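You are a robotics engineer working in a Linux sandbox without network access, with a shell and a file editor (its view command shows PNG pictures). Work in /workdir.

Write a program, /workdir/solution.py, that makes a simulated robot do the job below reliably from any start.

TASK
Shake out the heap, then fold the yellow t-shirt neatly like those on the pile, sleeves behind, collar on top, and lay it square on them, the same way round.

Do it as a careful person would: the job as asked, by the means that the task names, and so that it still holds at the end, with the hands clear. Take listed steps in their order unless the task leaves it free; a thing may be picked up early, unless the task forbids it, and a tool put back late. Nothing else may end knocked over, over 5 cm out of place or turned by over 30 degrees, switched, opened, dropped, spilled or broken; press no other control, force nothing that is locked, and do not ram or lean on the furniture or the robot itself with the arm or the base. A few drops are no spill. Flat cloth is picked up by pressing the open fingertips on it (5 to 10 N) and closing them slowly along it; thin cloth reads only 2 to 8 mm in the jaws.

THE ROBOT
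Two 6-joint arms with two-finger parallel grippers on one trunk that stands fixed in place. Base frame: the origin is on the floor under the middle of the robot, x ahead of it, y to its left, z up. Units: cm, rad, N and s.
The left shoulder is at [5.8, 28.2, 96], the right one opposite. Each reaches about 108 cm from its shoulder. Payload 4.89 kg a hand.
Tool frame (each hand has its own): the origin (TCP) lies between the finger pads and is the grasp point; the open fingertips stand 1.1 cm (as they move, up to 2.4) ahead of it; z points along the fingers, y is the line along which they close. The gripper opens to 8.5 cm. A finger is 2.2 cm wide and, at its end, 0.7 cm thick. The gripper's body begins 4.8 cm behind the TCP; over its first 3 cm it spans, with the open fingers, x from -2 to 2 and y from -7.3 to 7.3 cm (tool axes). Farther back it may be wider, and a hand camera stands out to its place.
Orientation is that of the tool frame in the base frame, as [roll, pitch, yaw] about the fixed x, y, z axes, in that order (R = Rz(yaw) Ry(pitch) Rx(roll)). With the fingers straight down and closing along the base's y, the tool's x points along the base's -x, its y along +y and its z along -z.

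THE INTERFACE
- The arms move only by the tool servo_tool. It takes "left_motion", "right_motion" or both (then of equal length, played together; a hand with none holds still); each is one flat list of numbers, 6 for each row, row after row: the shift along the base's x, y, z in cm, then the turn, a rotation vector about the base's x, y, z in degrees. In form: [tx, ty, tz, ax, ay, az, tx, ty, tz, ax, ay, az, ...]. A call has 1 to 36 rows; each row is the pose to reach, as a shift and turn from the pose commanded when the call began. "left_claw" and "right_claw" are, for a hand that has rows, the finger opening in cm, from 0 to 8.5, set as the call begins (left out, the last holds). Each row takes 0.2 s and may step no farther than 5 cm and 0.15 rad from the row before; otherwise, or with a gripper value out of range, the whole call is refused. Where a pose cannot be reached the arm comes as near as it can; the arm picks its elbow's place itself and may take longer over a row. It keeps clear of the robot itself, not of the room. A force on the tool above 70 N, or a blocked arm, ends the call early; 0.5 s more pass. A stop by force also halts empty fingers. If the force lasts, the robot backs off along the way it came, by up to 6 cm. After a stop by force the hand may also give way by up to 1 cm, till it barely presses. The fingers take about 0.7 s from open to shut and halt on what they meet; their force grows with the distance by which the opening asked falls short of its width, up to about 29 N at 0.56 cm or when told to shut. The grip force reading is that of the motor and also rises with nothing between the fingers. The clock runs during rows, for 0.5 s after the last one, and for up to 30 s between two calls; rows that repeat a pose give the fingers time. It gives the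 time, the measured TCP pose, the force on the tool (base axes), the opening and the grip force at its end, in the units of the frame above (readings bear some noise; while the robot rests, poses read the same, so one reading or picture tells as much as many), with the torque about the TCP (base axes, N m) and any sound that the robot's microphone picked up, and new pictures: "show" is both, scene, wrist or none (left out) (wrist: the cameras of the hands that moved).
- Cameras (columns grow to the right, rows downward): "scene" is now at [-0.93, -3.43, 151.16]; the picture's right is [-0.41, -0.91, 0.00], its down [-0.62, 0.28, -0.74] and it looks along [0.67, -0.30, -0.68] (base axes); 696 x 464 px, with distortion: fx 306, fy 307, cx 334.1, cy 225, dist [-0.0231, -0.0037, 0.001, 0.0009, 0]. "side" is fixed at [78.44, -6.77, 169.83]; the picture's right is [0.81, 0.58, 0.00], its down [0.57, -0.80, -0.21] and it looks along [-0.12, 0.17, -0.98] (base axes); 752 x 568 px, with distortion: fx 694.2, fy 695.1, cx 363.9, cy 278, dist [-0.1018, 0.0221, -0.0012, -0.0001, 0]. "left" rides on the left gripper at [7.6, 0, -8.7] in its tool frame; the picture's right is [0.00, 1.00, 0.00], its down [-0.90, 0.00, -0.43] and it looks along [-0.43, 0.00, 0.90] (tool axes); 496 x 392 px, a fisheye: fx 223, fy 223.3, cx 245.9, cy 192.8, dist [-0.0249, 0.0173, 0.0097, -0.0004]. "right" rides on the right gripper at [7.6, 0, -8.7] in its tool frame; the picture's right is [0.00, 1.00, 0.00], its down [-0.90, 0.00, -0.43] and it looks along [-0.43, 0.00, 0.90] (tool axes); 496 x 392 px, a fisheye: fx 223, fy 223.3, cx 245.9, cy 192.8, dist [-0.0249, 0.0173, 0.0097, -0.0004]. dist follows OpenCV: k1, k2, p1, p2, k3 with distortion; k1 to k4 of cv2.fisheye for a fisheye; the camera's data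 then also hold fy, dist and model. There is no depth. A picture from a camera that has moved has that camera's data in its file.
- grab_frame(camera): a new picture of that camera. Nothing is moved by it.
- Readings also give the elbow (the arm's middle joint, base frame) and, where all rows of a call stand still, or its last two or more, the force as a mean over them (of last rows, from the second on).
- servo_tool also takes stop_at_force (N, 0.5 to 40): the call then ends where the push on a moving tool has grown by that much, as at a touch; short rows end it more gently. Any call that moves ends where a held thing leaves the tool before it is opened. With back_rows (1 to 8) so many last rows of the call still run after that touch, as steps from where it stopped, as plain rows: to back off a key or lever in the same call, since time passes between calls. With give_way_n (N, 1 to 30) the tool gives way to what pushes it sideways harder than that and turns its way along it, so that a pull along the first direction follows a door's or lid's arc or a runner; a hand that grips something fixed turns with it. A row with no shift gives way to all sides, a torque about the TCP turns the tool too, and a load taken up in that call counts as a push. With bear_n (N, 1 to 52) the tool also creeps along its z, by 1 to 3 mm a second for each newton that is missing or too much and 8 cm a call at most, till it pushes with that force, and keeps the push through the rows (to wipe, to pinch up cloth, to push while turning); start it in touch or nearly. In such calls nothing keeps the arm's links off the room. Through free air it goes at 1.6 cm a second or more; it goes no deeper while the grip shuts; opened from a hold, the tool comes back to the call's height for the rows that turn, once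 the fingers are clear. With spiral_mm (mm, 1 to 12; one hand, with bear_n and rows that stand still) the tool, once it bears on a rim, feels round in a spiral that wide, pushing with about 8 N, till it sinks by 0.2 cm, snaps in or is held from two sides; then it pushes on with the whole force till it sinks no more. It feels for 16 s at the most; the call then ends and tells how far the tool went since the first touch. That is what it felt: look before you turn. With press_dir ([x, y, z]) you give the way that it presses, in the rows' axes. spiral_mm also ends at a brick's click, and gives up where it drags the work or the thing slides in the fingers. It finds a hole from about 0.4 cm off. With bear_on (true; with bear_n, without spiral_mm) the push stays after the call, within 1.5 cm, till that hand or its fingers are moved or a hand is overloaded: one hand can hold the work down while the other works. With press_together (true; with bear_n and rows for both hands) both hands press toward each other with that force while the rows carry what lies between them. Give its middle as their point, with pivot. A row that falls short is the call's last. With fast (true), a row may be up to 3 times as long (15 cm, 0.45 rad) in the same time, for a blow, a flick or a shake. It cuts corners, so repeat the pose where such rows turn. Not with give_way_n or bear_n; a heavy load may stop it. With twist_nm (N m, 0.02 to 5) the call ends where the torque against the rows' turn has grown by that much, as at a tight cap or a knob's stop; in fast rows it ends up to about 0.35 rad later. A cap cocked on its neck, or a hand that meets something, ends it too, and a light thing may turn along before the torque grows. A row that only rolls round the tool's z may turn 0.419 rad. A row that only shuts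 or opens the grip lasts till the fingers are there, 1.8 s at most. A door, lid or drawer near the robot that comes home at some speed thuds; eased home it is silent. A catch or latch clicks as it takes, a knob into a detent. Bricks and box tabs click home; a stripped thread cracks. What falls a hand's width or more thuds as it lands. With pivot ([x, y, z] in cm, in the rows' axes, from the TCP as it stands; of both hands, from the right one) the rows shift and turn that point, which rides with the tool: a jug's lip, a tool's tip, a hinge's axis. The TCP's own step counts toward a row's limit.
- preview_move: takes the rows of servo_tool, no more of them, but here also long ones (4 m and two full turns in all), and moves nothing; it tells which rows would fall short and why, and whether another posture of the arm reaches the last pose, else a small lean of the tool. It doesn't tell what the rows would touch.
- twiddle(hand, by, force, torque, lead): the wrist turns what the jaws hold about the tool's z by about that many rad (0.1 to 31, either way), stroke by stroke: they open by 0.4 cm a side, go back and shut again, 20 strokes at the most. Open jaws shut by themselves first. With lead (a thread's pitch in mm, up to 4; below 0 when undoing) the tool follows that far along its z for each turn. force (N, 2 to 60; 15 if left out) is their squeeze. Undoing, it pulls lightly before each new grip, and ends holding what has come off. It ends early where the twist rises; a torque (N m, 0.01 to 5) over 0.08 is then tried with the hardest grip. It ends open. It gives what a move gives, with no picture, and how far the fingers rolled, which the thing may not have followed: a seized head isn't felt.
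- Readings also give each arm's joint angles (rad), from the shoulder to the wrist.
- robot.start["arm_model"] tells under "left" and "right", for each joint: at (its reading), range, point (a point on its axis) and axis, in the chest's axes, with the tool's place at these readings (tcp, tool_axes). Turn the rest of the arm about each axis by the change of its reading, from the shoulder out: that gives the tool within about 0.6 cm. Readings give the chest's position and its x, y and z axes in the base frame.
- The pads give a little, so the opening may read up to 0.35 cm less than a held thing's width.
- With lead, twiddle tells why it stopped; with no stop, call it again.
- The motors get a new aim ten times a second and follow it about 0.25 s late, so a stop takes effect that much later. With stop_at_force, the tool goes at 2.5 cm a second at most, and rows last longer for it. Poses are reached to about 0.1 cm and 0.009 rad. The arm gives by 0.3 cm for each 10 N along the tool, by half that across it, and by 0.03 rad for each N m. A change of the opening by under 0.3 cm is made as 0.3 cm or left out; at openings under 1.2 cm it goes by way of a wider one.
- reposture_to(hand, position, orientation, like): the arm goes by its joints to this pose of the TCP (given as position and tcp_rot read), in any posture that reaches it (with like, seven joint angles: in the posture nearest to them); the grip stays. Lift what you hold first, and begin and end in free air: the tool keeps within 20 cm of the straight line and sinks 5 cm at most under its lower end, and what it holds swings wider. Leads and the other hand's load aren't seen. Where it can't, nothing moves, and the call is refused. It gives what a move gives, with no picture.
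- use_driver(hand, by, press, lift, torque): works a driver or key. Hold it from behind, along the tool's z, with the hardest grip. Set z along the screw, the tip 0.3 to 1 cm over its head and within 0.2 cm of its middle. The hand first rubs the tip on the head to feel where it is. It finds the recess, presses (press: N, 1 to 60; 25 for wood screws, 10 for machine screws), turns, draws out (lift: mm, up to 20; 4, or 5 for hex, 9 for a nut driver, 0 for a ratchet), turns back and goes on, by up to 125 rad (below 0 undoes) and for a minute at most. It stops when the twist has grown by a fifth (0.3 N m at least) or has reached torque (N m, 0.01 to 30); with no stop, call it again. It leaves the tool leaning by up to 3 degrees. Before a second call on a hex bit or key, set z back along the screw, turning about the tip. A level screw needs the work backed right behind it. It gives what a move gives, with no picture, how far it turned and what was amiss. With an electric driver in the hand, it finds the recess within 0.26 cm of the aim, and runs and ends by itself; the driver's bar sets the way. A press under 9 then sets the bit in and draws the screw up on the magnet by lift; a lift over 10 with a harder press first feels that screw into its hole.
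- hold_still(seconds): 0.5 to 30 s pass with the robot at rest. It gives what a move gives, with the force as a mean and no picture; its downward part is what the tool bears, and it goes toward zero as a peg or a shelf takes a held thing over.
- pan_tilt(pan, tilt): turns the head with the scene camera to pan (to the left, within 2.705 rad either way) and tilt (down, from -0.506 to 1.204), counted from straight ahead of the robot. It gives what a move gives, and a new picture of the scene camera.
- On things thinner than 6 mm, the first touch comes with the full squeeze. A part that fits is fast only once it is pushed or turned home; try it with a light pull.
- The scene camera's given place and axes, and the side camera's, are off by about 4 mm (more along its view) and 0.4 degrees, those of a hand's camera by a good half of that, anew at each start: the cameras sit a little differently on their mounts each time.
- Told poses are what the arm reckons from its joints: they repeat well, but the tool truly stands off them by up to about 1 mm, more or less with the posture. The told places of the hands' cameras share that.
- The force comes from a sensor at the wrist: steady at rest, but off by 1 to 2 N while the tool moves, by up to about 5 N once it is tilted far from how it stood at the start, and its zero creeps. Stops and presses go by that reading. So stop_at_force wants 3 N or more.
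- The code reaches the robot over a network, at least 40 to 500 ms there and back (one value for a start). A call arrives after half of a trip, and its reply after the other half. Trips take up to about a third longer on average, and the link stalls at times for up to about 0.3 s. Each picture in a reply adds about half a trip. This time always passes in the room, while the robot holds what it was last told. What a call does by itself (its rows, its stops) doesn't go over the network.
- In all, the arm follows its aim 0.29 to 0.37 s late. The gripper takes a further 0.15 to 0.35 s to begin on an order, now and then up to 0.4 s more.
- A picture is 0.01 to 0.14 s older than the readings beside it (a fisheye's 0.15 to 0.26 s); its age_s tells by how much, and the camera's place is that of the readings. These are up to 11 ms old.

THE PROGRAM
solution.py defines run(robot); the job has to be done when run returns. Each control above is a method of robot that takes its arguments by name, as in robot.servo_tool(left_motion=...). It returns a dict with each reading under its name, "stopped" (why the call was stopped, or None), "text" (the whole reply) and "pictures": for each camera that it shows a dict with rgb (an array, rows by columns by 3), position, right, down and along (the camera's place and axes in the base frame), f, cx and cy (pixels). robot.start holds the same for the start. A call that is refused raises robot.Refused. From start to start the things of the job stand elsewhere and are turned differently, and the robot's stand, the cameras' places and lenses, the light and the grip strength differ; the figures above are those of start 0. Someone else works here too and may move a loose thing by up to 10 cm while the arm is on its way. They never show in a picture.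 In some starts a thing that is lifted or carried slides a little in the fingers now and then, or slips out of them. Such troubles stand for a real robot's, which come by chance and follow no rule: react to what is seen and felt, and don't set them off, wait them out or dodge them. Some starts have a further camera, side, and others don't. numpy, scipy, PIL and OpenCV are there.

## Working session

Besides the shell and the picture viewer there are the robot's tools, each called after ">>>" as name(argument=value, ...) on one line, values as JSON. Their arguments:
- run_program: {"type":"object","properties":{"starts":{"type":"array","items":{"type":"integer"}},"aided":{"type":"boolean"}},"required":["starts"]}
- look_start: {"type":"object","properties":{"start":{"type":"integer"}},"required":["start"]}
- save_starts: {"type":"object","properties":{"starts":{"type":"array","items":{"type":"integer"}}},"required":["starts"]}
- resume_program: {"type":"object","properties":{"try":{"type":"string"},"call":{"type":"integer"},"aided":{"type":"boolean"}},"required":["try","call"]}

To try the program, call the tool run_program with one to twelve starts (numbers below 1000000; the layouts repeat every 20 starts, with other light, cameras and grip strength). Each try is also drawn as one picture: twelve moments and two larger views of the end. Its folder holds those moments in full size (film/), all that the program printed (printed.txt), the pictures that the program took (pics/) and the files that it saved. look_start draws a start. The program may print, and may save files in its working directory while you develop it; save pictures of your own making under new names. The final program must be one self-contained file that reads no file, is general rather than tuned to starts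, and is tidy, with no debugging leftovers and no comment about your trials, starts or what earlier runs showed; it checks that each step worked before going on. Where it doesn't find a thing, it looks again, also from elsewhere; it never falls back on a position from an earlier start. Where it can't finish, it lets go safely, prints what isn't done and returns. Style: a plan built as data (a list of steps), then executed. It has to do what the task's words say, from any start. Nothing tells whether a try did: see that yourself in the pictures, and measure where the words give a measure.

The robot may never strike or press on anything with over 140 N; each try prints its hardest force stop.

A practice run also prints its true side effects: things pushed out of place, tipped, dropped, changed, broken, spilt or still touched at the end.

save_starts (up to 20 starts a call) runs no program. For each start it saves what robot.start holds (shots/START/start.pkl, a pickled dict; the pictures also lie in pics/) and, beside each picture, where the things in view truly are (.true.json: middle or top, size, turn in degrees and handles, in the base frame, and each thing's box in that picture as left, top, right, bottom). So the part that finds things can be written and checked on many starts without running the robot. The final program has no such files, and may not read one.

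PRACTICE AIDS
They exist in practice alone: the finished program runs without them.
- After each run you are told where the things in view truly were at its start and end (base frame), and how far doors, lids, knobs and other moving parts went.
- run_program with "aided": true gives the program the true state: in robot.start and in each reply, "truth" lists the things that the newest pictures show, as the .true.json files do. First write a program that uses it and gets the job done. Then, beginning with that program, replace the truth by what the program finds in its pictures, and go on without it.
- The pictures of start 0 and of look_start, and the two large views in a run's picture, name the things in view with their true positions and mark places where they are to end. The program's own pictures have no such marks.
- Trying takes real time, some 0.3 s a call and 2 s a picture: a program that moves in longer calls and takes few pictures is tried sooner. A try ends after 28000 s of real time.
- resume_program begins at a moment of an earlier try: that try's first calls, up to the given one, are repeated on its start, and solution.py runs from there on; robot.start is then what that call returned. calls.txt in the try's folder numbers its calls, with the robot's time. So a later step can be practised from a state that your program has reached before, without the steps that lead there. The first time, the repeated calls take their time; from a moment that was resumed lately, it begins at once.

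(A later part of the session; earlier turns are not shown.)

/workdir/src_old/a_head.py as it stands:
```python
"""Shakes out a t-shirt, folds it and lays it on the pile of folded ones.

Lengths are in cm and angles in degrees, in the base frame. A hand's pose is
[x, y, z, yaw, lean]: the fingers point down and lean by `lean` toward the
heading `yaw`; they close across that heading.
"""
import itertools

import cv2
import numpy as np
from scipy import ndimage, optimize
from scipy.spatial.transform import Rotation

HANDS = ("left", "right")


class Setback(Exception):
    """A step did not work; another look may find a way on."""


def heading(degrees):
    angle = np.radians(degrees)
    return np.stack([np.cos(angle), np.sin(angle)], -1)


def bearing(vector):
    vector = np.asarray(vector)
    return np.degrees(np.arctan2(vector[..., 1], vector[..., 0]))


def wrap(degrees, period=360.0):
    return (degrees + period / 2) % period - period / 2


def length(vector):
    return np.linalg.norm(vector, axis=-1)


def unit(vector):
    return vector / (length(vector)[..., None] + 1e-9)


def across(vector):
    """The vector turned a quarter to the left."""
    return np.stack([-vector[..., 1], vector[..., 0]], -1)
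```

View /workdir/runs/015_start458/film.png

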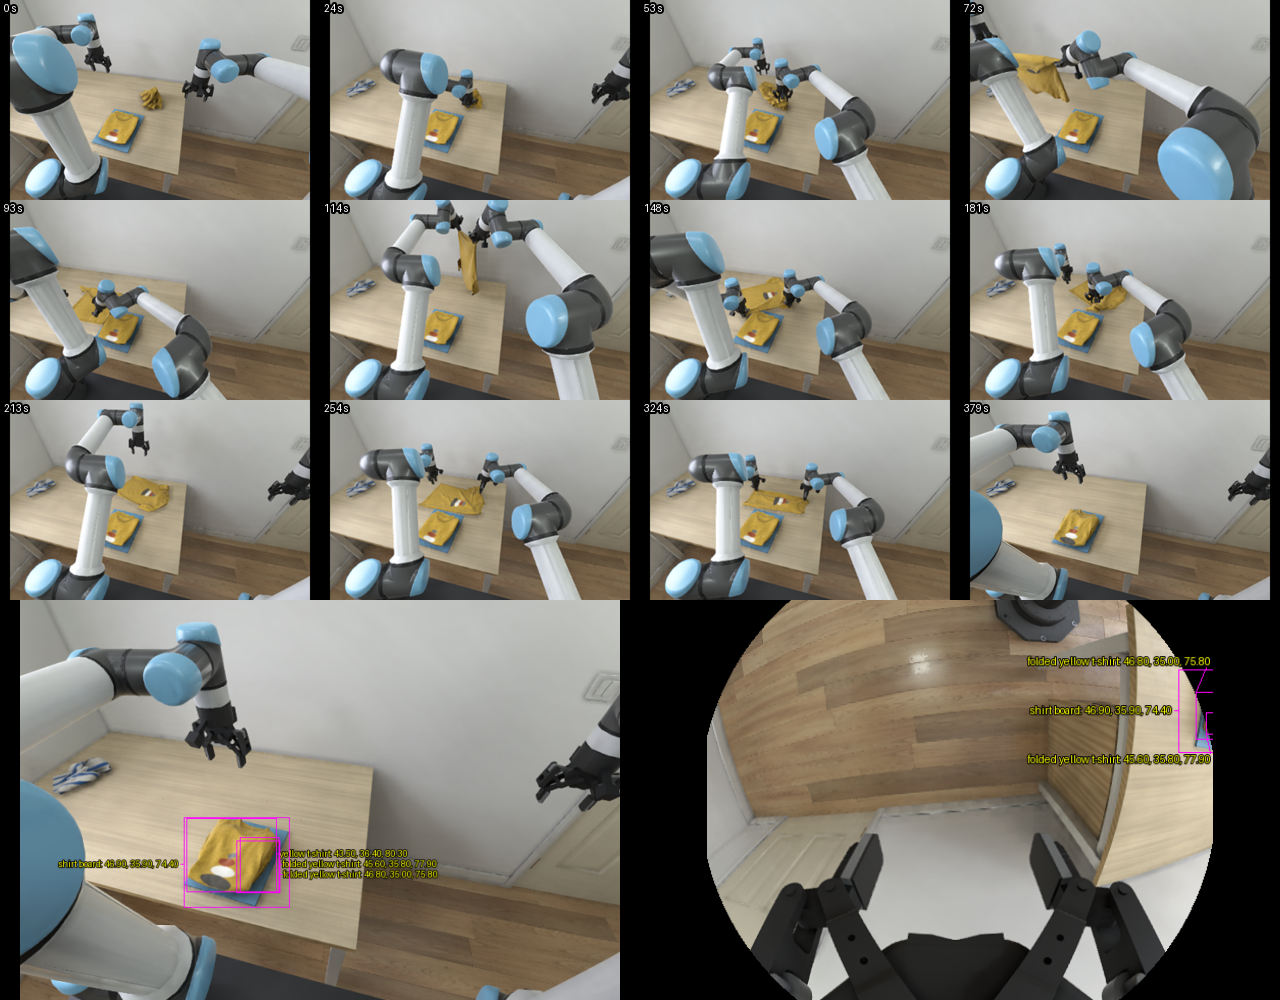

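```bash
cd /workdir; ls; wc -l src/*; cat src/a_head.py src/b_arm.py
```

```text
__pycache__
cam.py
dev.py
devres.py
devrun.py
devx.py
exp.py
fake.py
layouts.json
mont.py
pics
plc.py
runs
shots
solution.py
src
src_009
src_old
start0
tab.py
tmp
   88 src/a_head.py
  348 src/b_arm.py
  120 src/c_cam.py
  120 src/d_fit.py
  218 src/e_see.py
  281 src/f_act.py
  264 src/g_job.py
 1439 total
"""Shakes out a t-shirt, folds it and lays it on the pile of folded ones.

The shirt is spread face up, each side is tucked under along a line from hem to
shoulder, and the strip is lifted by its middle, so that the hem falls behind the
chest, and laid on the pile. After each move a hand's camera shows how it lies.

Lengths are in cm and angles in degrees, in the base frame. A hand's pose is
[x, y, z, yaw, tilt x, tilt y]: the fingers point down and close across the
heading `yaw`, and then the whole hand leans so that they point toward `tilt`.
"""
import heapq
import itertools
from contextlib import suppress
from dataclasses import dataclass

import cv2
import numpy as np
from scipy import ndimage, optimize
from scipy.spatial.transform import Rotation

HANDS = ("left", "right")


class Setback(Exception):
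    """A step did not work; another look may find a way on."""


def heading(degrees):
    angle = np.radians(degrees)
    return np.stack([np.cos(angle), np.sin(angle)], -1)


def bearing(vector):
    vector = np.asarray(vector)
    return np.degrees(np.arctan2(vector[..., 1], vector[..., 0]))


def wrap(degrees, period=360.0):
    return (degrees + period / 2) % period - period / 2


def length(vector):
    return np.linalg.norm(vector, axis=-1)


def unit(vector):
    return vector / (length(vector)[..., None] + 1e-9)


def across(vector):
    """The vector turned a quarter to the left."""
    return np.stack([-vector[..., 1], vector[..., 0]], -1)


def lattice(*ranges):
    """All combinations of some values, one in each row."""
    return np.stack(np.meshgrid(*ranges, indexing="ij"), -1).reshape(-1, len(ranges))


def at_height(points, height):
    return np.concatenate([points, np.full(np.shape(points)[:-1] + (1,), height)], -1)


def spaced(polygon, gap, closed=True):
    """Points evenly along a polygon's edges."""
    corners = np.vstack([polygon, polygon[:1]]) if closed else np.asarray(polygon)
    run = np.concatenate([[0], np.cumsum(length(np.diff(corners, axis=0)))])
    marks = np.linspace(0, run[-1], max(int(run[-1] / gap), 3), endpoint=not closed)
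    return np.stack([np.interp(marks, run, corners[:, k]) for k in range(2)], 1)


def box(size):
    return np.array([(-1, -1), (1, -1), (1, 1), (-1, 1)]) * np.asarray(size) / 2


class Frame:
    """Axes on the table: the second runs along a heading, the first to the right of that."""

    def __init__(self, origin, yaw):
        self.origin, self.yaw = np.asarray(origin, float), float(yaw)
        self.axes = np.array([-across(heading(yaw)), heading(yaw)])

    def out(self, points):
        return self.origin + np.asarray(points, float) @ self.axes

    def into(self, points):
        return (points - self.origin) @ self.axes.T


# ---------------------------------------------------------------- the arms

UPPER_ARM, FOREARM, WRIST_LINK, HAND_LENGTH = 42.5, 39.2, 10.0, 24.2
SHOULDER_OFFSET, WRIST_OFFSET = 13.8, 13.3
LEAST_SPAN, LEAST_RADIUS = 14.0, 25.5
LEANS = np.array(sorted(np.arange(-30.0, 86.0, 3.0), key=abs))


def tool_axes(poses):
    way, tilt = heading(poses[..., 3]), poses[..., 4:]
    angle, axis = np.radians(length(tilt))[..., None], at_height(-across(unit(tilt)), 0.0)
    upright = at_height(-way, 0.0), at_height(across(way), 0.0), at_height(0 * way, -1.0)
    return [v * np.cos(angle) + np.cross(axis, v) * np.sin(angle)
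            + axis * (axis * v).sum(-1, keepdims=True) * (1 - np.cos(angle)) for v in upright]


class Arm:
    """Where an arm's links are for a pose of its hand, with the elbow up."""

    def __init__(self, start, hand):
        self.side = 1.0 if hand == "left" else -1.0
        self.base = np.add(start["arm_model"][hand]["point"][0], start["chest position"])

    def azimuth(self, point):
        return bearing(np.asarray(point)[..., :2] - self.base[:2])

    def reach(self, points, height, most_lean):
        """How far inside the arm's reach points at a height are, if the hand may lean outward."""
        lean = np.radians(np.linspace(0, most_lean, 12))
        rise = height - self.base[2] + HAND_LENGTH * np.cos(lean) - WRIST_LINK * np.sin(lean)
        wrist = np.sqrt(np.maximum((UPPER_ARM + FOREARM - 1) ** 2 - rise ** 2, 0)) + WRIST_LINK * np.cos(lean)
        farthest = (np.hypot(wrist, WRIST_OFFSET) + HAND_LENGTH * np.sin(lean)).max()
        radius = length(points - self.base[:2])
        return np.minimum(farthest - radius, radius - LEAST_RADIUS - 2)

    def wrist(self, poses):
        """The wrist's two joints, the arm's plane, and the reach that is left."""
        x, _, z = tool_axes(poses)
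        outer = poses[..., :3] - HAND_LENGTH * z
        radius = np.maximum(length((outer - self.base)[..., :2]), WRIST_OFFSET + 1)
        turn = self.azimuth(outer) + self.side * np.degrees(np.arcsin(WRIST_OFFSET / radius))
        normal = at_height(across(heading(turn)), 0.0)
        link = np.cross(z, normal)
        bend = length(link)
        link = unit(link)
        inner = outer - WRIST_LINK * link
        span = length(inner + self.side * WRIST_OFFSET * normal - self.base)
        spare = np.minimum.reduce([
            UPPER_ARM + FOREARM - 0.8 - span, span - LEAST_SPAN, radius - LEAST_RADIUS, 40 * (bend - 0.5),
            150 * ((x * -link).sum(-1) + 0.96), 88 - length(poses[..., 4:])])
        return outer, inner, normal, spare

    def least_lean(self, poses, spare=1.0):
        """The poses, leaning as much more, outward or inward, as it takes to reach them."""
        poses = np.array(poses, float)
        flat = poses.reshape(-1, 6)
        short = self.wrist(flat)[3] < spare
        trials = np.repeat(flat[short, None], len(LEANS), 1)
        trials[..., 4:] += LEANS[:, None] * heading(self.azimuth(trials))
        flat[short] = trials[np.arange(len(trials)), np.argmax(np.minimum(self.wrist(trials)[3], spare), 1)]
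        return poses

    def balls(self, poses):
        """Spheres that cover the arm: their centres and radii."""
        x, y, z = tool_axes(poses)
        outer, inner, normal, _ = self.wrist(poses)
        inward = -self.side * normal
        hinge = inner - WRIST_OFFSET * inward
        span = np.minimum(length(hinge - self.base), UPPER_ARM + FOREARM)[..., None]
        way = unit(hinge - self.base)
        along = (span ** 2 + UPPER_ARM ** 2 - FOREARM ** 2) / (2 * span)
        rise = np.sqrt(np.maximum(UPPER_ARM ** 2 - along ** 2, 0))
        elbow = self.base + along * way + rise * np.cross(way, normal)
        shoulder, knee = self.base + SHOULDER_OFFSET * inward, elbow + SHOULDER_OFFSET * inward
        tcp = poses[..., :3]
        parts = [(shoulder + (knee - shoulder) * k / 7, {0: 8.8, 7: 7.4}.get(k, 7.2)) for k in range(8)]
        parts += [(self.base + 0 * tcp, 9.0), (knee + 2 * inward, 6.2), (elbow + 6 * inward, 6.2)]
        parts += [(elbow + (hinge - elbow) * k / 7, 6.2 if k == 0 else 4.6) for k in range(8)]
        parts += [(hinge - 2 * inward, 4.5), ((hinge + inner) / 2, 4.3),
                  (inner + 0.2 * (inner - outer), 4.6), ((inner + outer) / 2, 4.3)]
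        parts += [(tcp - back * z, 4.6) for back in (26, 20, 15)] + [(tcp - 10 * z, 3.9)]
        parts += [(tcp - 15 * z - 4 * x, 2.6), (tcp - 9.8 * z + 8.1 * x, 3.2)]
        parts += [(tcp - 6.5 * z + side * 4.2 * y, 2.4) for side in (1, -1)]
        parts += [(tcp - 1.0 * z + side * 1.5 * y, 1.3) for side in (1, -1)]
        return np.stack([p for p, _ in parts], -2), np.array([r for _, r in parts])


@dataclass
class Room:
    """The table, the wall behind it, the pile on its board and whatever else lies about."""
    height: float
    front: float
    back: float
    right: float
    left: float
    board: Frame
    board_size: np.ndarray
    pile_top: float
    clutter: np.ndarray

    def off_pile(self, points):
        out = abs(self.board.into(points[..., :2])) - self.board_size / 2
        return length(np.maximum(out, 0)) + np.minimum(out.max(-1), 0)

    def off_things(self, points):
        gaps = [length(points - thing) - 3.0 for thing in self.clutter]
        return np.minimum.reduce([self.off_pile(points), *gaps])

    def inside(self, points):
        x, y = points[..., 0], points[..., 1]
        return np.minimum.reduce([x - self.front, self.back - x, y - self.right, self.left - y])

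    def clearance(self, centres, radii):
        above, beside = centres[..., 2] - self.pile_top, self.off_pile(centres)
        pile = np.where(beside > 0, np.hypot(beside, np.maximum(above, 0)), above)
        gaps = np.minimum.reduce([centres[..., 2] - self.height, self.back - 2 - centres[..., 0], pile])
        return (gaps - radii).min(-1)


def by_hand(keys):
    return {hand: [key[hand] for key in keys] for hand in keys[0]}


class Body:
    """Both arms: builds paths, checks them and plays them on the robot."""

    def __init__(self, robot):
        self.robot, self.state = robot, robot.start
        self.arms = {hand: Arm(robot.start, hand) for hand in HANDS}
        self.room = None

    def call(self, name, **arguments):
        try:
            reply = getattr(self.robot, name)(**arguments)
        except self.robot.Refused as refusal:
            raise Setback(f"the robot refused: {refusal}") from None
        if "left_position" in reply:
            self.state = reply
        return reply

    def turn(self, hand):
        return Rotation.from_euler("xyz", self.state[hand + "_tcp_rot"])

    def pose(self, hand):
        _, y, z = self.turn(hand).as_matrix().T
        place = self.state[hand + "_position"]
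        tilt = np.degrees(np.arccos(np.clip(-z[2], -1, 1))) * unit(z[:2])
        y = Rotation.from_rotvec([*across(tilt), 0], degrees=True).apply(y)
        azimuth = self.arms[hand].azimuth(place)
        return np.array([*place, azimuth + wrap(bearing(y) - 90 - azimuth), *tilt])

    def poses(self, hands=HANDS):
        return {hand: self.pose(hand) for hand in hands}

    def width(self, hand):
        return self.state[hand + "_width"]

    def options(self, hand, point, yaw, stiff, level):
        """The best poses at a point that are in reach and clear of the room, and their costs.

        `stiff` is how many degrees of lean one degree off the yaw is worth. With `level`
        both fingertips stay at the same height."""
        arm = self.arms[hand]
        if level:
            twist, lean = lattice(np.arange(-90, 91, 7.5), np.arange(-25, 46, 5.0)).T
            tilt = lean[:, None] * heading(yaw + twist)
        else:
            twist, lean, way = lattice(np.arange(-90, 91, 30.0), np.arange(0, 86, 6.0), np.arange(0, 360, 30.0)).T
            twist, lean, way = (values[(lean > 0) | (way == 0)] for values in (twist, lean, way))
            tilt = lean[:, None] * heading(arm.azimuth(point) + way)
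        trials = np.column_stack([np.tile(point, (len(tilt), 1)), yaw + twist, tilt])
        reach = arm.wrist(trials)[3] - 1e3 * (abs(trials[:, 3] - arm.azimuth(point)) > 165)
        cost = stiff * abs(twist) + abs(lean) + 25 * np.maximum(1.0 - reach, 0) + 1e3 * (reach < 0)
        order = np.argsort(cost)[:48]
        trials, cost = trials[order], cost[order]
        if self.room is not None:
            gaps = self.room.clearance(*arm.balls(trials))
            cost += (gaps < 0) * (500 - 50 * gaps)
        order = np.argsort(cost)
        return trials[order], cost[order]

    def stances(self, points, yaws, stiff=2.0, level=False):
        """The best poses for one or both hands that keep the arms off each other."""
        choices = {hand: self.options(hand, point, yaws[hand], stiff, level) for hand, point in points.items()}
        poses = {hand: trials[0] for hand, (trials, _) in choices.items()}
        if len(poses) == 1 or self.apart(poses["left"], poses["right"]) > 0.5:
            return poses
        (lefts, left_cost), (rights, right_cost) = choices["left"], choices["right"]
        gaps = self.apart(lefts[:, None], rights[None])
        cost = left_cost[:, None] + right_cost + 60 * np.maximum(0.5 - gaps, 0)
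        i, j = np.unravel_index(cost.argmin(), cost.shape)
        return {"left": lefts[i], "right": rights[j]}

    def apart(self, left, right):
        """The room that poses of the two hands leave between the arms."""
        (a, a_radii), (b, b_radii) = self.arms["left"].balls(left), self.arms["right"].balls(right)
        square = (a * a).sum(-1)[..., None] + (b * b).sum(-1)[..., None, :] - 2 * a @ np.swapaxes(b, -1, -2)
        return (np.sqrt(np.maximum(square, 0)) - a_radii[:, None] - b_radii).min((-2, -1)) - 2.5

    def route(self, keys, begin=None, step=4.7, swing=7.8):
        """Rows through key poses (a list for each hand), at most a step apart."""
        begin = begin or self.poses()
        hands = list(keys)
        knots = np.stack([np.array([begin[hand], *keys[hand]], float) for hand in hands], 1)
        shares = np.linspace(0, 1, 9)[1:, None, None]
        fine = np.concatenate([knots[:1]] + [a + (b - a) * shares for a, b in zip(knots, knots[1:])])
        for i, hand in enumerate(hands):
            fine[1:-1, i] = self.arms[hand].least_lean(fine[1:-1, i], 0.3)
        change = np.diff(fine, axis=0)
        turned = abs(change[..., 3]) + length(change[..., 4:])
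        need = np.maximum(length(change[..., :3]) / step, turned / swing).max(1).reshape(-1, 8) + 1e-6
        need *= (np.ceil(need.sum(1) - 0.02).clip(1) / need.sum(1))[:, None]
        clock = np.concatenate([[0], np.cumsum(need)])
        ticks = np.arange(1, round(clock[-1]) + 1)
        return {hand: np.stack([np.interp(ticks, clock, fine[:, i, k]) for k in range(6)], 1)
                for i, hand in enumerate(hands)}

    def margin(self, rows, begin=None, caution=0.0):
        """The least room that is left along the rows: below zero they cannot be played."""
        begin = begin or self.poses()
        gaps = [0.7 * (self.apart(*(rows.get(hand, begin[hand][None]) for hand in HANDS)).min() - caution)]
        for hand, poses in rows.items():
            gaps.append(self.arms[hand].wrist(poses)[3].min())
            if self.room is not None:
                gaps.append(self.room.clearance(*self.arms[hand].balls(poses)).min())
        return min(gaps)

    def course_margin(self, keys):
        """The margin along key poses from the first on, with a hand that has none parked."""
        begin = {**{hand: self.parked(hand) for hand in HANDS}, **keys[0]}
        return self.margin(self.route(by_hand(keys), begin, step=7.0, swing=15.0), begin)

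    def play(self, rows, show=None, **options):
        count = len(next(iter(rows.values())))
        for first in range(0, count, 36):
            for hand, poses in rows.items():
                poses = poses[first:first + 36]
                turns = Rotation.from_matrix(np.stack(tool_axes(poses), -1)) * self.turn(hand).inv()
                shifts = poses[:, :3] - self.state[hand + "_position"]
                options[hand + "_motion"] = np.hstack([shifts, turns.as_rotvec(degrees=True)]).ravel().tolist()
            if show and first + 36 >= count:
                options["show"] = show
            reply = self.call("servo_tool", **options)
            if reply["stopped"]:
                break
            if any(length(self.pose(hand)[:3] - poses[:first + 36][-1, :3]) > 2.0 for hand, poses in rows.items()):
                raise Setback("a move fell short")
        return reply

    def go(self, keys, step=4.7, claw=None, rest=0, **options):
        """Moves through key poses (each for one or both hands); a setback if the hands don't arrive."""
        rows = self.route(by_hand(keys), step=step)
        rows = {hand: np.vstack([poses] + [poses[-1]] * rest) for hand, poses in rows.items()}
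        if claw is not None:
            options.update({hand + "_claw": claw for hand in rows})
        reply = self.play(rows, **options)
        if reply["stopped"]:
            raise Setback("a move was stopped: " + reply["stopped"])
        return reply

    def nudge(self, hands, shift=(0.0, 0.0), rows=1, claw=None, **options):
        """Shifts hands a little along the table, or holds them still."""
        for hand in hands:
            options[hand + "_motion"] = [float(value) for k in range(1, rows + 1)
                                         for value in (*np.multiply(shift, k / rows), 0, 0, 0, 0)]
            if claw is not None:
                options[hand + "_claw"] = claw
        return self.call("servo_tool", **options)

    def above(self, poses, rise):
        return {hand: self.arms[hand].least_lean(pose + [0, 0, rise, 0, 0, 0]) for hand, pose in poses.items()}

    def parked(self, hand):
        yaw = 35.0 if hand == "left" else -5.0
        return np.array([*(self.arms[hand].base[:2] + 52 * heading(yaw)), 108.0, yaw, 0.0, 0.0])

    def stations(self, hand, begin, goal):
        """Where an empty hand may pass: over its start, over its goal, and at places to its own side."""
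        arm, floor = self.arms[hand], self.room.height + 14 if self.room is not None else 0.0
        ends = [np.array([*pose[:2], max(pose[2], floor), *pose[3:]]) for pose in (begin, goal)]
        asides = [[*(pose[:2] + 20 * arm.side * across(heading(arm.azimuth(pose)))), pose[2] + 8, pose[3], 0, 0]
                  for pose in ends]
        return arm.least_lean([*ends, self.parked(hand), *asides])

    def way_to(self, goals, caution):
        """Key poses that take both hands to their goals by the shortest clear way."""
        begin = self.poses()
        stations = [self.stations(hand, begin[hand], goals[hand]) for hand in HANDS]
        rows = [np.maximum(length(gaps[..., :3]) / 4.7, length(gaps[..., 3:]) / 7.8)
                for gaps in (poses[:, None] - poses for poses in stations)]

        def key(node):
            return {hand: poses[k] for hand, poses, k in zip(HANDS, stations, node)}

        def time(a, b):
            return 1 + max(rows[0][a[0], b[0]], rows[1][a[1], b[1]])

        def squeeze_between(a, b):
            margin = self.margin(self.route(by_hand([key(b)]), key(a)), key(a), caution)
            given = [self.margin({}, key(end), caution) for end in {a, b} & {(0, 0), goal}]
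            return max(min([0.0, *given]) - margin - 0.2, 0)

        nodes, goal = set(itertools.product(range(len(stations[0])), repeat=2)), (1, 1)
        queue = [(0.0, 0.0, [(0, 0)], 0.0)]
        while True:
            guess, cost, path, squeeze = heapq.heappop(queue)
            if path[-1] not in nodes:
                continue
            if squeeze < 0:
                squeeze = squeeze_between(*path[-2:])
                heapq.heappush(queue, (guess + 60 * squeeze, cost + 60 * squeeze, path, squeeze))
            elif squeeze > 1.5 + caution:
                raise Setback("there is no clear way for the arms")
            elif path[-1] == goal:
                break
            else:
                nodes.remove(path[-1])
                for node in nodes:
                    reached = cost + time(path[-1], node)
                    heapq.heappush(queue, (reached + time(node, goal) - (node == goal), reached, path + [node], -1.0))
        keys = [begin]
        for poses in (*map(key, path), goals):
            if max(abs(poses[hand] - keys[-1][hand]).max() for hand in HANDS) > 0.3:
                keys.append(poses)
        return keys[1:] or [goals]

    def part(self):
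        """Moves the arms a little off each other."""
        shifts = np.pad(lattice([-6, 0, 6], [-6, 0, 6], [1.5, 5]), ((0, 0), (0, 3)))
        trials, cramped = [], []
        for hand, arm in self.arms.items():
            trials.append(arm.least_lean(self.pose(hand) + shifts))
            gaps = [arm.wrist(trials[-1])[3]] + [room.clearance(*arm.balls(trials[-1])) for room in [self.room] if room]
            cramped.append(-np.min(gaps, 0).clip(None, 0))
        merit = self.apart(trials[0][:, None], trials[1][None]) - 20 * np.add.outer(*cramped)
        best = np.unravel_index(merit.argmax(), merit.shape)
        with suppress(Setback):
            self.go([{hand: poses[k] for hand, poses, k in zip(HANDS, trials, best)}])

    def transit(self, goals, **options):
        """Takes the hands to their goals, by a wider way if the first is blocked; one that has no goal parks."""
        goals = {hand: goals.get(hand, self.parked(hand)) for hand in HANDS}
        for caution in (0.0, 3.0):
            with suppress(Setback):
                return self.go(self.way_to(goals, caution), **options)
            self.part()
        raise Setback("there is no clear way for the arms")
```

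```bash
cd /workdir; cat src/c_cam.py src/d_fit.py
```

```text
# ---------------------------------------------------------------- the cameras

def lens(offsets):
    """Where a fisheye shows offsets (right, down, along), in radians from its middle."""
    radius = length(offsets[..., :2])
    return unit(offsets[..., :2]) * np.arctan2(radius, offsets[..., 2])[..., None]


def in_view(angles, opening=8.5):
    """How far directions are from the rim of a hand camera's picture and from the gripper in it."""
    side, down = abs(angles[..., 0]), angles[..., 1]
    inner = 0.038 * opening - 0.04
    finger = np.maximum.reduce([0.04 + 0.008 * opening - down, inner - side,
                                np.minimum(side - inner - 0.15 - 1.2 * down, 0.3 - down)])
    return np.minimum.reduce([1.06 - length(angles), down + 0.85, 0.53 - down, finger])


def project(picture, points):
    """Pixel places of points in a hand camera's picture, and whether it shows them."""
    angles = lens((points - picture["position"]) @ np.array([picture[axis] for axis in ("right", "down", "along")]).T)
    square = (angles ** 2).sum(-1, keepdims=True)
    bent = angles * np.polyval([*picture["dist"][::-1], 1.0], square)
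    pixels = bent * [picture["f"], picture["fy"]] + [picture["cx"], picture["cy"]]
    framed = ((pixels >= 1) & (pixels <= np.subtract(picture["rgb"].shape[1::-1], 2))).all(-1)
    return pixels, framed & (in_view(angles, picture["opening"]) > 0)


class Grid:
    """A square of a level plane, as seen from above: x runs up the rows and y to the left."""

    def __init__(self, centre, half, scale):
        self.scale, self.size = scale, int(2 * half * scale)
        self.corner = np.asarray(centre[:2], float) + half
        steps = np.arange(self.size) / scale
        self.points = self.corner - np.stack(np.meshgrid(steps, steps, indexing="ij"), -1)

    def cells(self, points):
        return (self.corner - points) * self.scale

    def at(self, image, points):
        cells = np.moveaxis(self.cells(np.asarray(points, float)), -1, 0)
        return ndimage.map_coordinates(image, cells.reshape(2, -1), order=1, mode="nearest").reshape(cells.shape[1:])

    def view(self, picture, height):
        """The picture laid on the plane at a height, and the cells that it shows."""
        pixels, seen = project(picture, at_height(self.points, height))
        pixels = pixels.astype(np.float32)
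        return cv2.remap(picture["rgb"], pixels[..., 0], pixels[..., 1], cv2.INTER_CUBIC).astype(np.float32), seen

    def fill(self, points):
        """The cells within the convex hull of points."""
        mask = np.zeros((self.size, self.size), np.uint8)
        hull = cv2.convexHull(np.round(self.cells(points)[:, ::-1] * 16).astype(np.int32))
        return cv2.fillConvexPoly(mask, hull, 1, shift=4) > 0

    def outline(self, mask):
        contours = cv2.findContours(mask.astype(np.uint8), cv2.RETR_EXTERNAL, cv2.CHAIN_APPROX_NONE)[0]
        return self.corner - max(contours, key=len)[:, 0, ::-1] / self.scale

    def depth(self, mask):
        """Distance from the mask's edge: above zero inside it, below zero outside."""
        inner, outer = (cv2.distanceTransform(m.astype(np.uint8), cv2.DIST_L2, 5) for m in (mask, ~mask))
        return np.where(mask, inner - 0.5, 0.5 - outer) / self.scale

    def area(self, mask):
        return mask.sum() / self.scale ** 2

    def opened(self, mask, radius):
        """The mask without the parts that are too narrow for a disc."""
        core = self.depth(mask) > radius
        return mask & (self.depth(core) >= -radius) if core.any() else core

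    def pieces(self, mask, least):
        """The mask's connected parts of at least an area, the largest first."""
        labels, count = ndimage.label(mask)
        sizes = np.bincount(labels.ravel(), minlength=count + 1)[1:] / self.scale ** 2
        return [labels == k + 1 for k in np.argsort(-sizes) if sizes[k] >= least]


def tints(image):
    """For each cell, the logarithms of red and blue against green, and that of green."""
    red, green, blue = np.moveaxis(np.log(cv2.GaussianBlur(image, (0, 0), 0.7).clip(0) + 4), -1, 0)
    return np.dstack([red - green, blue - green, green])


class Sight:
    """A picture laid on a level plane, and what is yellow or blue in it."""

    def __init__(self, grid, picture, height):
        self.grid, self.picture, self.height = grid, picture, height
        self.image, self.seen = grid.view(picture, height)
        self.tint = tints(self.image)
        self.red, self.blue, self.light = np.moveaxis(self.tint - picture["ground"], -1, 0)
        glare = np.clip((self.image[..., 1] - 170) / 60, 0, 1)
        self.yellow = self.seen & (self.blue < 0.12 * glare - 0.32) & (self.red < 0.33) & (self.light > -1.7)
        self.azure = self.seen & (self.blue - self.red > 0.55) & (self.light > -1.2)

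    def shadow_of(self, polygon, top):
        """The cells that a block on the plane covers in this view."""
        eye = self.picture["position"]
        cast = eye[:2] + (polygon - eye[:2]) * (eye[2] - self.height) / (eye[2] - top)
        return self.grid.fill(np.vstack([polygon, cast]))


def ground_tint(picture):
    """The tint of the table: the commonest one of the warm, fairly light parts of a picture."""
    tint = tints(picture["rgb"].astype(np.float32))[::3, ::3].reshape(-1, 3)
    warmth = tint[:, 0] - tint[:, 1]
    wood = (warmth > 0.12) & (tint[:, 1] > -0.45) & (tint[:, 2] > np.percentile(tint[:, 2], 55))
    return np.median(tint[wood] if wood.sum() > 200 else tint, 0)


def rectangle(points, yaw):
    """The smallest rectangle round points: its frame, turned as near as can be to a heading, and size."""
    angle = cv2.minAreaRect(points.astype(np.float32))[2]
    frame = Frame([0, 0], yaw + wrap(angle - yaw, 90))
    low, high = frame.into(points).min(0), frame.into(points).max(0)
    return Frame(frame.out((low + high) / 2), frame.yaw), high - low


# ---------------------------------------------------------------- the shape of a t-shirt

# Half the outline of a t-shirt that lies flat: across from its middle, and up from its hem.
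PATTERN = np.array([(0, 0), (17.6, 0), (17.6, 28.8), (21, 27.6), (26.3, 36.3), (14.6, 43.6), (6.5, 46.8),
                    (5.8, 47.8), (3, 46.3), (0, 45.9)])
HALF_WIDTH, SHIRT_LENGTH = PATTERN[1, 0], PATTERN[:, 1].max()
SIDES = (1, -1)


def mirrored(points):
    return np.vstack([points, np.asarray(points)[::-1] * [-1, 1]])


def refine(misses, guesses, scales):
    fits = [optimize.least_squares(lambda step: misses(guess + step * scales), np.ones(len(scales)), loss="cauchy",
                                   f_scale=0.6, diff_step=0.05, max_nfev=20) for guess in np.subtract(guesses, scales)]
    best = int(np.argmin([fit.cost for fit in fits]))
    return guesses[best] + (fits[best].x - 1) * scales, fits[best].fun


def find_print(sight, within):
    """The middle of the print within a mask, and the heading from its dark part to its red one."""
    grid = sight.grid
    ink = ndimage.binary_opening(within & sight.seen & ~sight.yellow, iterations=2)
    red, dark = ink & (sight.red > 0.33), ink & (sight.red < 0.1) & (sight.blue > -0.15) & (sight.light < -0.45)
    reds, darks = grid.pieces(red, 4), grid.pieces(dark, 12)
    if not reds and not darks:
        return None, None
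    middles = [grid.points[pieces[0]].mean(0) for pieces in (reds, darks) if pieces]
    whole = len(middles) == 2 and 4 < length(middles[0] - middles[1]) < 10
    return np.mean(middles, 0), bearing(middles[0] - middles[1]) if whole else None


class Shirt:
    """How the shirt lies on the table, as far as a picture tells."""

    def __init__(self, sight, mask):
        self.sight, self.grid, self.mask = sight, sight.grid, mask
        self.depth, self.area = self.grid.depth(mask), self.grid.area(mask)
        self.outline = spaced(self.grid.outline(mask), 0.5)
        self.centre = self.grid.points[mask].mean(0)
        self.print, self.print_yaw = find_print(sight, mask)
        self.skirt, self.skirt_miss = self.fit_skirt() if self.area > 850 else (None, np.inf)
        self.front, self.size = self.fit_front() if self.print_yaw is not None else (None, 0.0)

    def within(self, points):
        return self.grid.at(self.depth, points)

    def inset(self, point, distance):
        """A place a little inside a point of the outline, and the heading into the cloth there."""
        near = self.mask & (length(self.grid.points - point) < 4.5)
        inward = unit(self.grid.points[near].mean(0) - point)
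        return point + distance * inward, bearing(inward)

    def tips(self):
        """The middles and areas of the narrow ends that stick out of a heap."""
        narrow = ndimage.binary_opening(self.mask & ~self.grid.opened(self.mask, 2.6), iterations=2)
        return [(self.grid.points[piece].mean(0), self.grid.area(piece)) for piece in self.grid.pieces(narrow, 0.4)]

    def corners(self):
        """The two points of the outline that are farthest apart, and the one farthest from their line."""
        gaps = length(self.outline[:, None] - self.outline)
        first, second = self.outline[list(np.unravel_index(gaps.argmax(), gaps.shape))]
        return first, second, self.outline[abs((self.outline - first) @ across(second - first)).argmax()]

    def extent(self, frame, places, axis):
        """Where the cloth begins and ends along one axis of a frame, at places on the other."""
        steps = np.arange(-32.0, 56.0, 0.2)
        points = np.stack(np.broadcast_arrays(steps, np.reshape(places, (-1, 1)))[::1 - 2 * axis], -1)
        cloth = self.within(frame.out(points)) > 0
        return steps[cloth.argmax(1)] * cloth.any(1), steps[::-1][cloth[:, ::-1].argmax(1)] * cloth.any(1)

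    def fit_skirt(self):
        """The frame in which the hem and the sides next to it lie open, if they do, and how far they are off it."""
        edges = mirrored(spaced([(0.5, 0), (HALF_WIDTH, 0), (HALF_WIDTH, 20)], 1.5, False))
        bare = mirrored(spaced([(0.5, -3), (HALF_WIDTH + 3, -3), (HALF_WIDTH + 3, 18)], 3.0, False))
        inner = lattice(np.arange(-13, 14, 6.5), np.arange(4, 23, 6.0))
        shifts = lattice(np.arange(-6, 7, 2.0), np.arange(-28, -11, 2.0))[:, None]
        trials = []
        for yaw in np.arange(0, 360, 6.0):
            frame = Frame(self.centre, yaw)
            on, off, under = (self.within(frame.out(part + shifts)) for part in (edges, bare, inner))
            cost = abs(on).clip(0, 3).mean(1) + (off + 1).clip(0, 3).mean(1) + (1 - under).clip(0, 3).mean(1)
            if self.print is not None:
                cost += 0.15 * abs(frame.into(self.print)[0] - shifts[:, 0, 0])
            if self.print_yaw is not None:
                cost += abs(wrap(yaw - self.print_yaw)) > 50
            trials.append((cost.min(), *frame.out(shifts[cost.argmin(), 0]), yaw))
        pose, misses = refine(lambda pose: self.within(Frame(pose[:2], pose[2]).out(edges)),
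                              np.array([min(trials)[1:]]), np.array([1, 1, 3]))
        miss = abs(misses).clip(0, 4).mean()
        return Frame(pose[:2], pose[2]) if miss < (1.4 if self.area > 1420 else 1.12) else None, miss

    def fit_front(self):
        """If the shirt lies face up at full length: its frame, from print, collar and hem, and that length."""
        hem = spaced([(-7.5, 0), (7.5, 0)], 1.0, False)
        collar = mirrored(spaced([(8.0, 46.2), *PATTERN[6:]], 0.7, False)) - [0, SHIRT_LENGTH]

        def misses(pose):
            frame, (size, hem_skew, collar_skew) = Frame(pose[:2], pose[2]), pose[3:]
            edges = np.vstack([hem + hem[:, ::-1] * hem_skew, collar + collar[:, :1] * [0, collar_skew] + [0, size]])
            priors = [2 * frame.into(self.print)[0], 5 * hem_skew, 8 * collar_skew]
            return np.append(self.within(frame.out(edges)), priors)

        guesses = []
        for turn in (-8, 0, 8):
            frame = Frame(self.print, self.print_yaw + turn)
            low, high = (np.median(ends) for ends in self.extent(frame, [-2, 0, 2], 1))
            guesses.append([*frame.out([0, low]), frame.yaw, high - low + 1.8, 0, 0])
        pose, miss = refine(misses, np.array(guesses), np.array([1, 1, 2, 1, 0.05, 0.05]))
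        flat = abs(pose[3] - SHIRT_LENGTH - 0.4) < 3.2 and abs(miss).mean() < 0.5 and abs(pose[4:]).max() < 0.22
        return (Frame(pose[:2], pose[2]), pose[3]) if flat else (None, 0.0)

    def edge(self, side):
        """A side's edge as a line (its distance from the middle at hem and collar), and its greatest bulge."""
        levels = np.linspace(2.5, self.size - 5.5, 40)
        distances = side * self.extent(self.front, levels, 0)[int(side > 0)]
        line = np.polyfit(levels, distances, 1)
        return np.polyval(line, [0, self.size]), abs(distances - np.polyval(line, levels)).max()
```

```bash
cd /workdir; cat src/e_see.py
```

```text
# ---------------------------------------------------------------- looking

USUAL_TABLE = 75.0
LOOKOUTS = ((52, 25), (48, -12), (48, 65), (72, 20))


def find_board(sights):
    """The points of the blue board that lies under something yellow."""
    grid = sights[0].grid
    azure, yellow = (np.any([getattr(sight, colour) for sight in sights], 0) for colour in ("azure", "yellow"))
    rims = [azure & (grid.depth(piece) > -5) for piece in grid.pieces(yellow, 80)]
    rim = max(rims, key=np.sum, default=azure & False)
    pieces = grid.pieces(rim, 3)
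    return grid.points[np.any(pieces, 0)] if pieces and grid.area(rim) > 15 else None


def find_level(pictures, grid, heights, chosen):
    """The height at which two pictures agree best on the cells that `chosen` picks from each."""
    def likeness(height):
        sights = [Sight(grid, picture, height) for picture in pictures]
        cells = ndimage.binary_erosion(chosen(sights[0]) & chosen(sights[1]), iterations=3)
        a, b = ((sight.tint - cv2.GaussianBlur(sight.tint, (0, 0), 2.0))[cells] * [1, 1, 0.5] for sight in sights)
        return (a * b).sum() / np.sqrt((a * a).sum() * (b * b).sum() + 1e-9)

    rough = max(heights, key=likeness)
    return max(rough + np.arange(-0.8, 0.9, 0.2), key=likeness)


def find_edge(sights, start, way, stretch):
    """How far from a point the table goes on in a direction, judged along a stretch across it."""
    steps = np.arange(0.0, 100.0, 0.5)
    lines = start + steps[:, None, None] * way + np.arange(*stretch, 1.0)[:, None] * across(way)
    strength, known = np.zeros(len(steps)), np.zeros(len(steps), bool)
    for sight in sights:
        grid = sight.grid
        plain = grid.at(grid.depth(sight.seen & ~sight.yellow & ~sight.azure), lines) > 2
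        change = np.dstack([grid.at(layer, lines + way) - grid.at(layer, lines - way)
                            for layer in (sight.red, sight.blue, 0.3 * sight.light)])
        for k in np.flatnonzero(plain.sum(1) >= 12):
            strength[k], known[k] = max(strength[k], length(np.median(change[k, plain[k]], 0))), True
    found = np.flatnonzero(strength > 0.055)
    if len(found):
        return steps[found[0] + strength[found[0]:found[0] + 5].argmax()]
    return steps[known].max() if known.any() else 0.0


def survey(pictures, centre):
    """The room, from two pictures of one camera on either side of the pile and one of the other."""
    def bare(sight):
        return sight.seen & (sight.grid.depth(sight.yellow | sight.azure) < -1.5)

    def cloth(sight):
        return sight.seen & (sight.grid.depth(sight.yellow) > -2.5) & (length(sight.grid.points - centre) < 17)

    height = find_level(pictures[:2], Grid(centre, 48, 1.5), USUAL_TABLE + np.arange(-12, 12.5, 1.0), bare)
    points = find_board([Sight(Grid(centre, 36, 4), picture, height + 0.7) for picture in pictures[:2]])
    if points is None:
        raise Setback("the pile is not to be seen")
    board, size = rectangle(points, 0.0)
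    centre = board.origin
    top = find_level(pictures[:2], Grid(centre, 20, 3), height + np.arange(1.0, 16.0, 0.8), cloth)
    grid = Grid(centre + [20, 25], 95, 2)
    sights = [Sight(grid, picture, height) for picture in pictures]
    rim = size.max() / 2
    front, back, right, left = (
        centre[axis] + sign * (rim + find_edge(sights, centre + sign * rim * way, sign * way, stretch))
        for axis, sign, way, stretch in ((0, -1, heading(0), (-45, 25)), (0, 1, heading(0), (-25, 45)),
                                         (1, -1, heading(90), (-12, 50)), (1, 1, heading(90), (-50, 12))))
    room = Room(height, front, back, right, left, board, size, top + 1.2, np.zeros((0, 2)))
    odd = np.any([sight.seen & ((sight.blue - sight.red > 0.35) | (sight.light < -1.0))
                  & (grid.depth(sight.yellow) < -6) for sight in sights[:2]], 0)
    odd &= (room.inside(grid.points) > 3) & (room.off_pile(grid.points) > 4)
    for piece in grid.pieces(ndimage.binary_closing(odd, iterations=4), 12):
        room.clutter = np.vstack([room.clutter, spaced(grid.outline(piece), 4.0)])
    return room, sights


@dataclass
class Top:
    """The top of the pile in the board's frame: its bounds, the share of them that it fills, and its print."""
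    low: np.ndarray
    high: np.ndarray
    fill: float
    mark: np.ndarray


class Eyes:
    """Takes the hands' cameras to where they see something."""

    def __init__(self, body):
        self.body = body
        self.mounts = {}
        for hand in HANDS:
            picture, back = body.state["pictures"][hand], body.turn(hand).inv()
            self.mounts[hand] = (back.apply(picture["position"] - np.array(body.state[hand + "_position"])),
                                 back.apply([picture[axis] for axis in ("right", "down", "along")]))

    def picture(self, hand):
        """The picture of a hand's camera that came with the last reply."""
        picture = self.body.state["pictures"][hand]
        return dict(picture, opening=self.body.width(hand), ground=ground_tint(picture))

    def from_above(self, places):
        """Pictures from hands that hang high over places on the table."""
        goals = {hand: self.body.arms[hand].least_lean([*place, USUAL_TABLE + 46, 0, 0, 0])
                 for hand, place in places.items()}
        self.body.transit(goals, claw=8.5, rest=1, show="wrist")
        return [self.picture(hand) for hand in places]

    def find_room(self):
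        picture = self.picture("left")
        for lookout in (*LOOKOUTS, None):
            points = find_board([Sight(Grid(picture["position"], 70, 2), picture, USUAL_TABLE)])
            if points is not None:
                break
            if lookout is None:
                raise Setback("the pile is not to be seen")
            picture, = self.from_above({"left": lookout})
        centre = (points.min(0) + points.max(0)) / 2
        pictures = self.from_above({"left": centre + [-2, -20]})
        pictures += self.from_above({"left": centre + [12, 26], "right": centre + [10, -24]})
        self.body.room, sights = survey(pictures, centre)
        return sights

    def look(self, points, height, distance):
        """A picture of points at a height, from as nearly overhead and as near a distance as can be."""
        body = self.body
        centre = (points.min(0) + points.max(0)) / 2
        best = None
        for hand, arm in body.arms.items():
            azimuth = arm.azimuth(centre)
            out, aside, rise, yaw = lattice(np.arange(-20, 13, 4.0), [-8, 0, 8], [0, 5, 10, 15], np.arange(-90, 91, 45)).T
            places = Frame(centre, azimuth).out(np.column_stack([aside, out]))
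            poses = arm.least_lean(np.column_stack([places, height + distance + rise, azimuth + yaw, 0 * places]))
            axes = np.stack(tool_axes(poses), 1)
            eyes = poses[:, :3] + self.mounts[hand][0] @ axes
            offsets = (at_height(points, height) - eyes[:, None]) @ np.swapaxes(self.mounts[hand][1] @ axes, 1, 2)
            gaps = np.minimum.reduce([arm.wrist(poses)[3], body.room.clearance(*arm.balls(poses)), body.apart(
                *(poses if other == hand else body.parked(other) for other in HANDS)) - 1])
            cost = 500 * np.maximum(0.03 - in_view(lens(offsets)).min(1), 0) + length(eyes[:, :2] - centre)
            cost += 0.5 * rise + 0.06 * abs(yaw) + 1e3 * (gaps < 0)
            if best is None or cost.min() < best[0]:
                best = cost.min(), hand, poses[cost.argmin()]
        body.transit({best[1]: best[2]}, claw=8.5, rest=1, show="wrist")
        return self.picture(best[1])

    def cloth_in(self, sight):
        """The largest piece of yellow cloth that lies beside the pile, with its print."""
        room, grid = self.body.room, sight.grid
        pile = sight.shadow_of(room.board.out(box(room.board_size)), room.pile_top)
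        pieces = grid.pieces(sight.yellow & ~pile & (room.inside(grid.points) > -12), 70)
        if not pieces:
            return None
        return ndimage.binary_fill_holes(ndimage.binary_closing(pieces[0], iterations=2))

    def pile_moved(self, picture):
        """Whether a picture shows the board outside its known place; if so it is found anew."""
        room = self.body.room
        grid = Grid(room.board.origin, 32, 4)
        off = room.off_pile(grid.points)
        if grid.area(Sight(grid, picture, room.height + 1.1).azure & (off > 1.5) & (off < 10)) < 15:
            return False
        picture = self.look(room.board.out(box(room.board_size + 16)), room.height, 42)
        points = find_board([Sight(grid, picture, room.height + 1.1)])
        if points is not None:
            board, size = rectangle(points, room.board.yaw)
            if abs(size - room.board_size).max() < 3.0:
                room.board = board
        return True

    def find_shirt(self, outline):
        """Looks where the shirt should be, and elsewhere till the whole of it is in view.

        Gives None if there is no cloth beside the pile."""
        room, shirt = self.body.room, None
        places = [[(room.front + room.back) / 2, y] for y in np.linspace(room.right + 20, min(room.left - 20, 95), 3)]
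        for attempt in range(7):
            picture = self.look(outline, room.height, 26 + 4 * min(attempt, 3))
            self.pile_moved(picture)
            grid = Grid((outline.min(0) + outline.max(0)) / 2, 48, 4)
            sight = Sight(grid, picture, room.height + 0.9)
            mask = self.cloth_in(sight)
            if mask is not None:
                shirt = Shirt(sight, mask)
                if grid.depth(np.pad(sight.seen[1:-1, 1:-1], 1))[mask].min() > 0.7:
                    break
                outline = spaced(grid.outline(grid.depth(mask) > -5), 6.0)
            elif places:
                outline = places.pop(0) + box([60, 60])
            else:
                break
        return shirt

    def view_pile(self, rise):
        """Measures the pile from overhead, at a height over its top."""
        room = self.body.room
        for _ in range(3):
            picture = self.look(room.board.out(box(room.board_size + 6)), room.pile_top + rise, 26)
            if not self.pile_moved(picture):
                break
        grid = Grid(room.board.origin, 30, 5)
        sight = Sight(grid, picture, room.pile_top + rise)
        pieces = [piece for piece in grid.pieces(grid.opened(sight.yellow, 0.4), 100)
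                  if room.off_pile(grid.points[piece].mean(0)) < 0]
        if not pieces:
            raise Setback("the pile is not to be seen")
        hull = grid.fill(grid.points[pieces[0]])
        mark, _ = find_print(sight, hull)
        low, high = np.percentile(room.board.into(grid.points[hull]), [0.3, 99.7], 0)
        return Top(low, high, grid.area(hull) / np.prod(high - low), None if mark is None else room.board.into(mark))

    def still_there(self, shirt, hand, point):
        """Whether a hand that hangs over a point sees the cloth there as it lay."""
        grid = Grid(point, 7, 3)
        sight = Sight(grid, self.picture(hand), self.body.room.height + 0.9)
        cells = sight.seen & (shirt.within(grid.points) > 1.0) & (length(grid.points - point) < 7)
        return grid.area(cells) < 6 or sight.yellow[cells].mean() > 0.55
```

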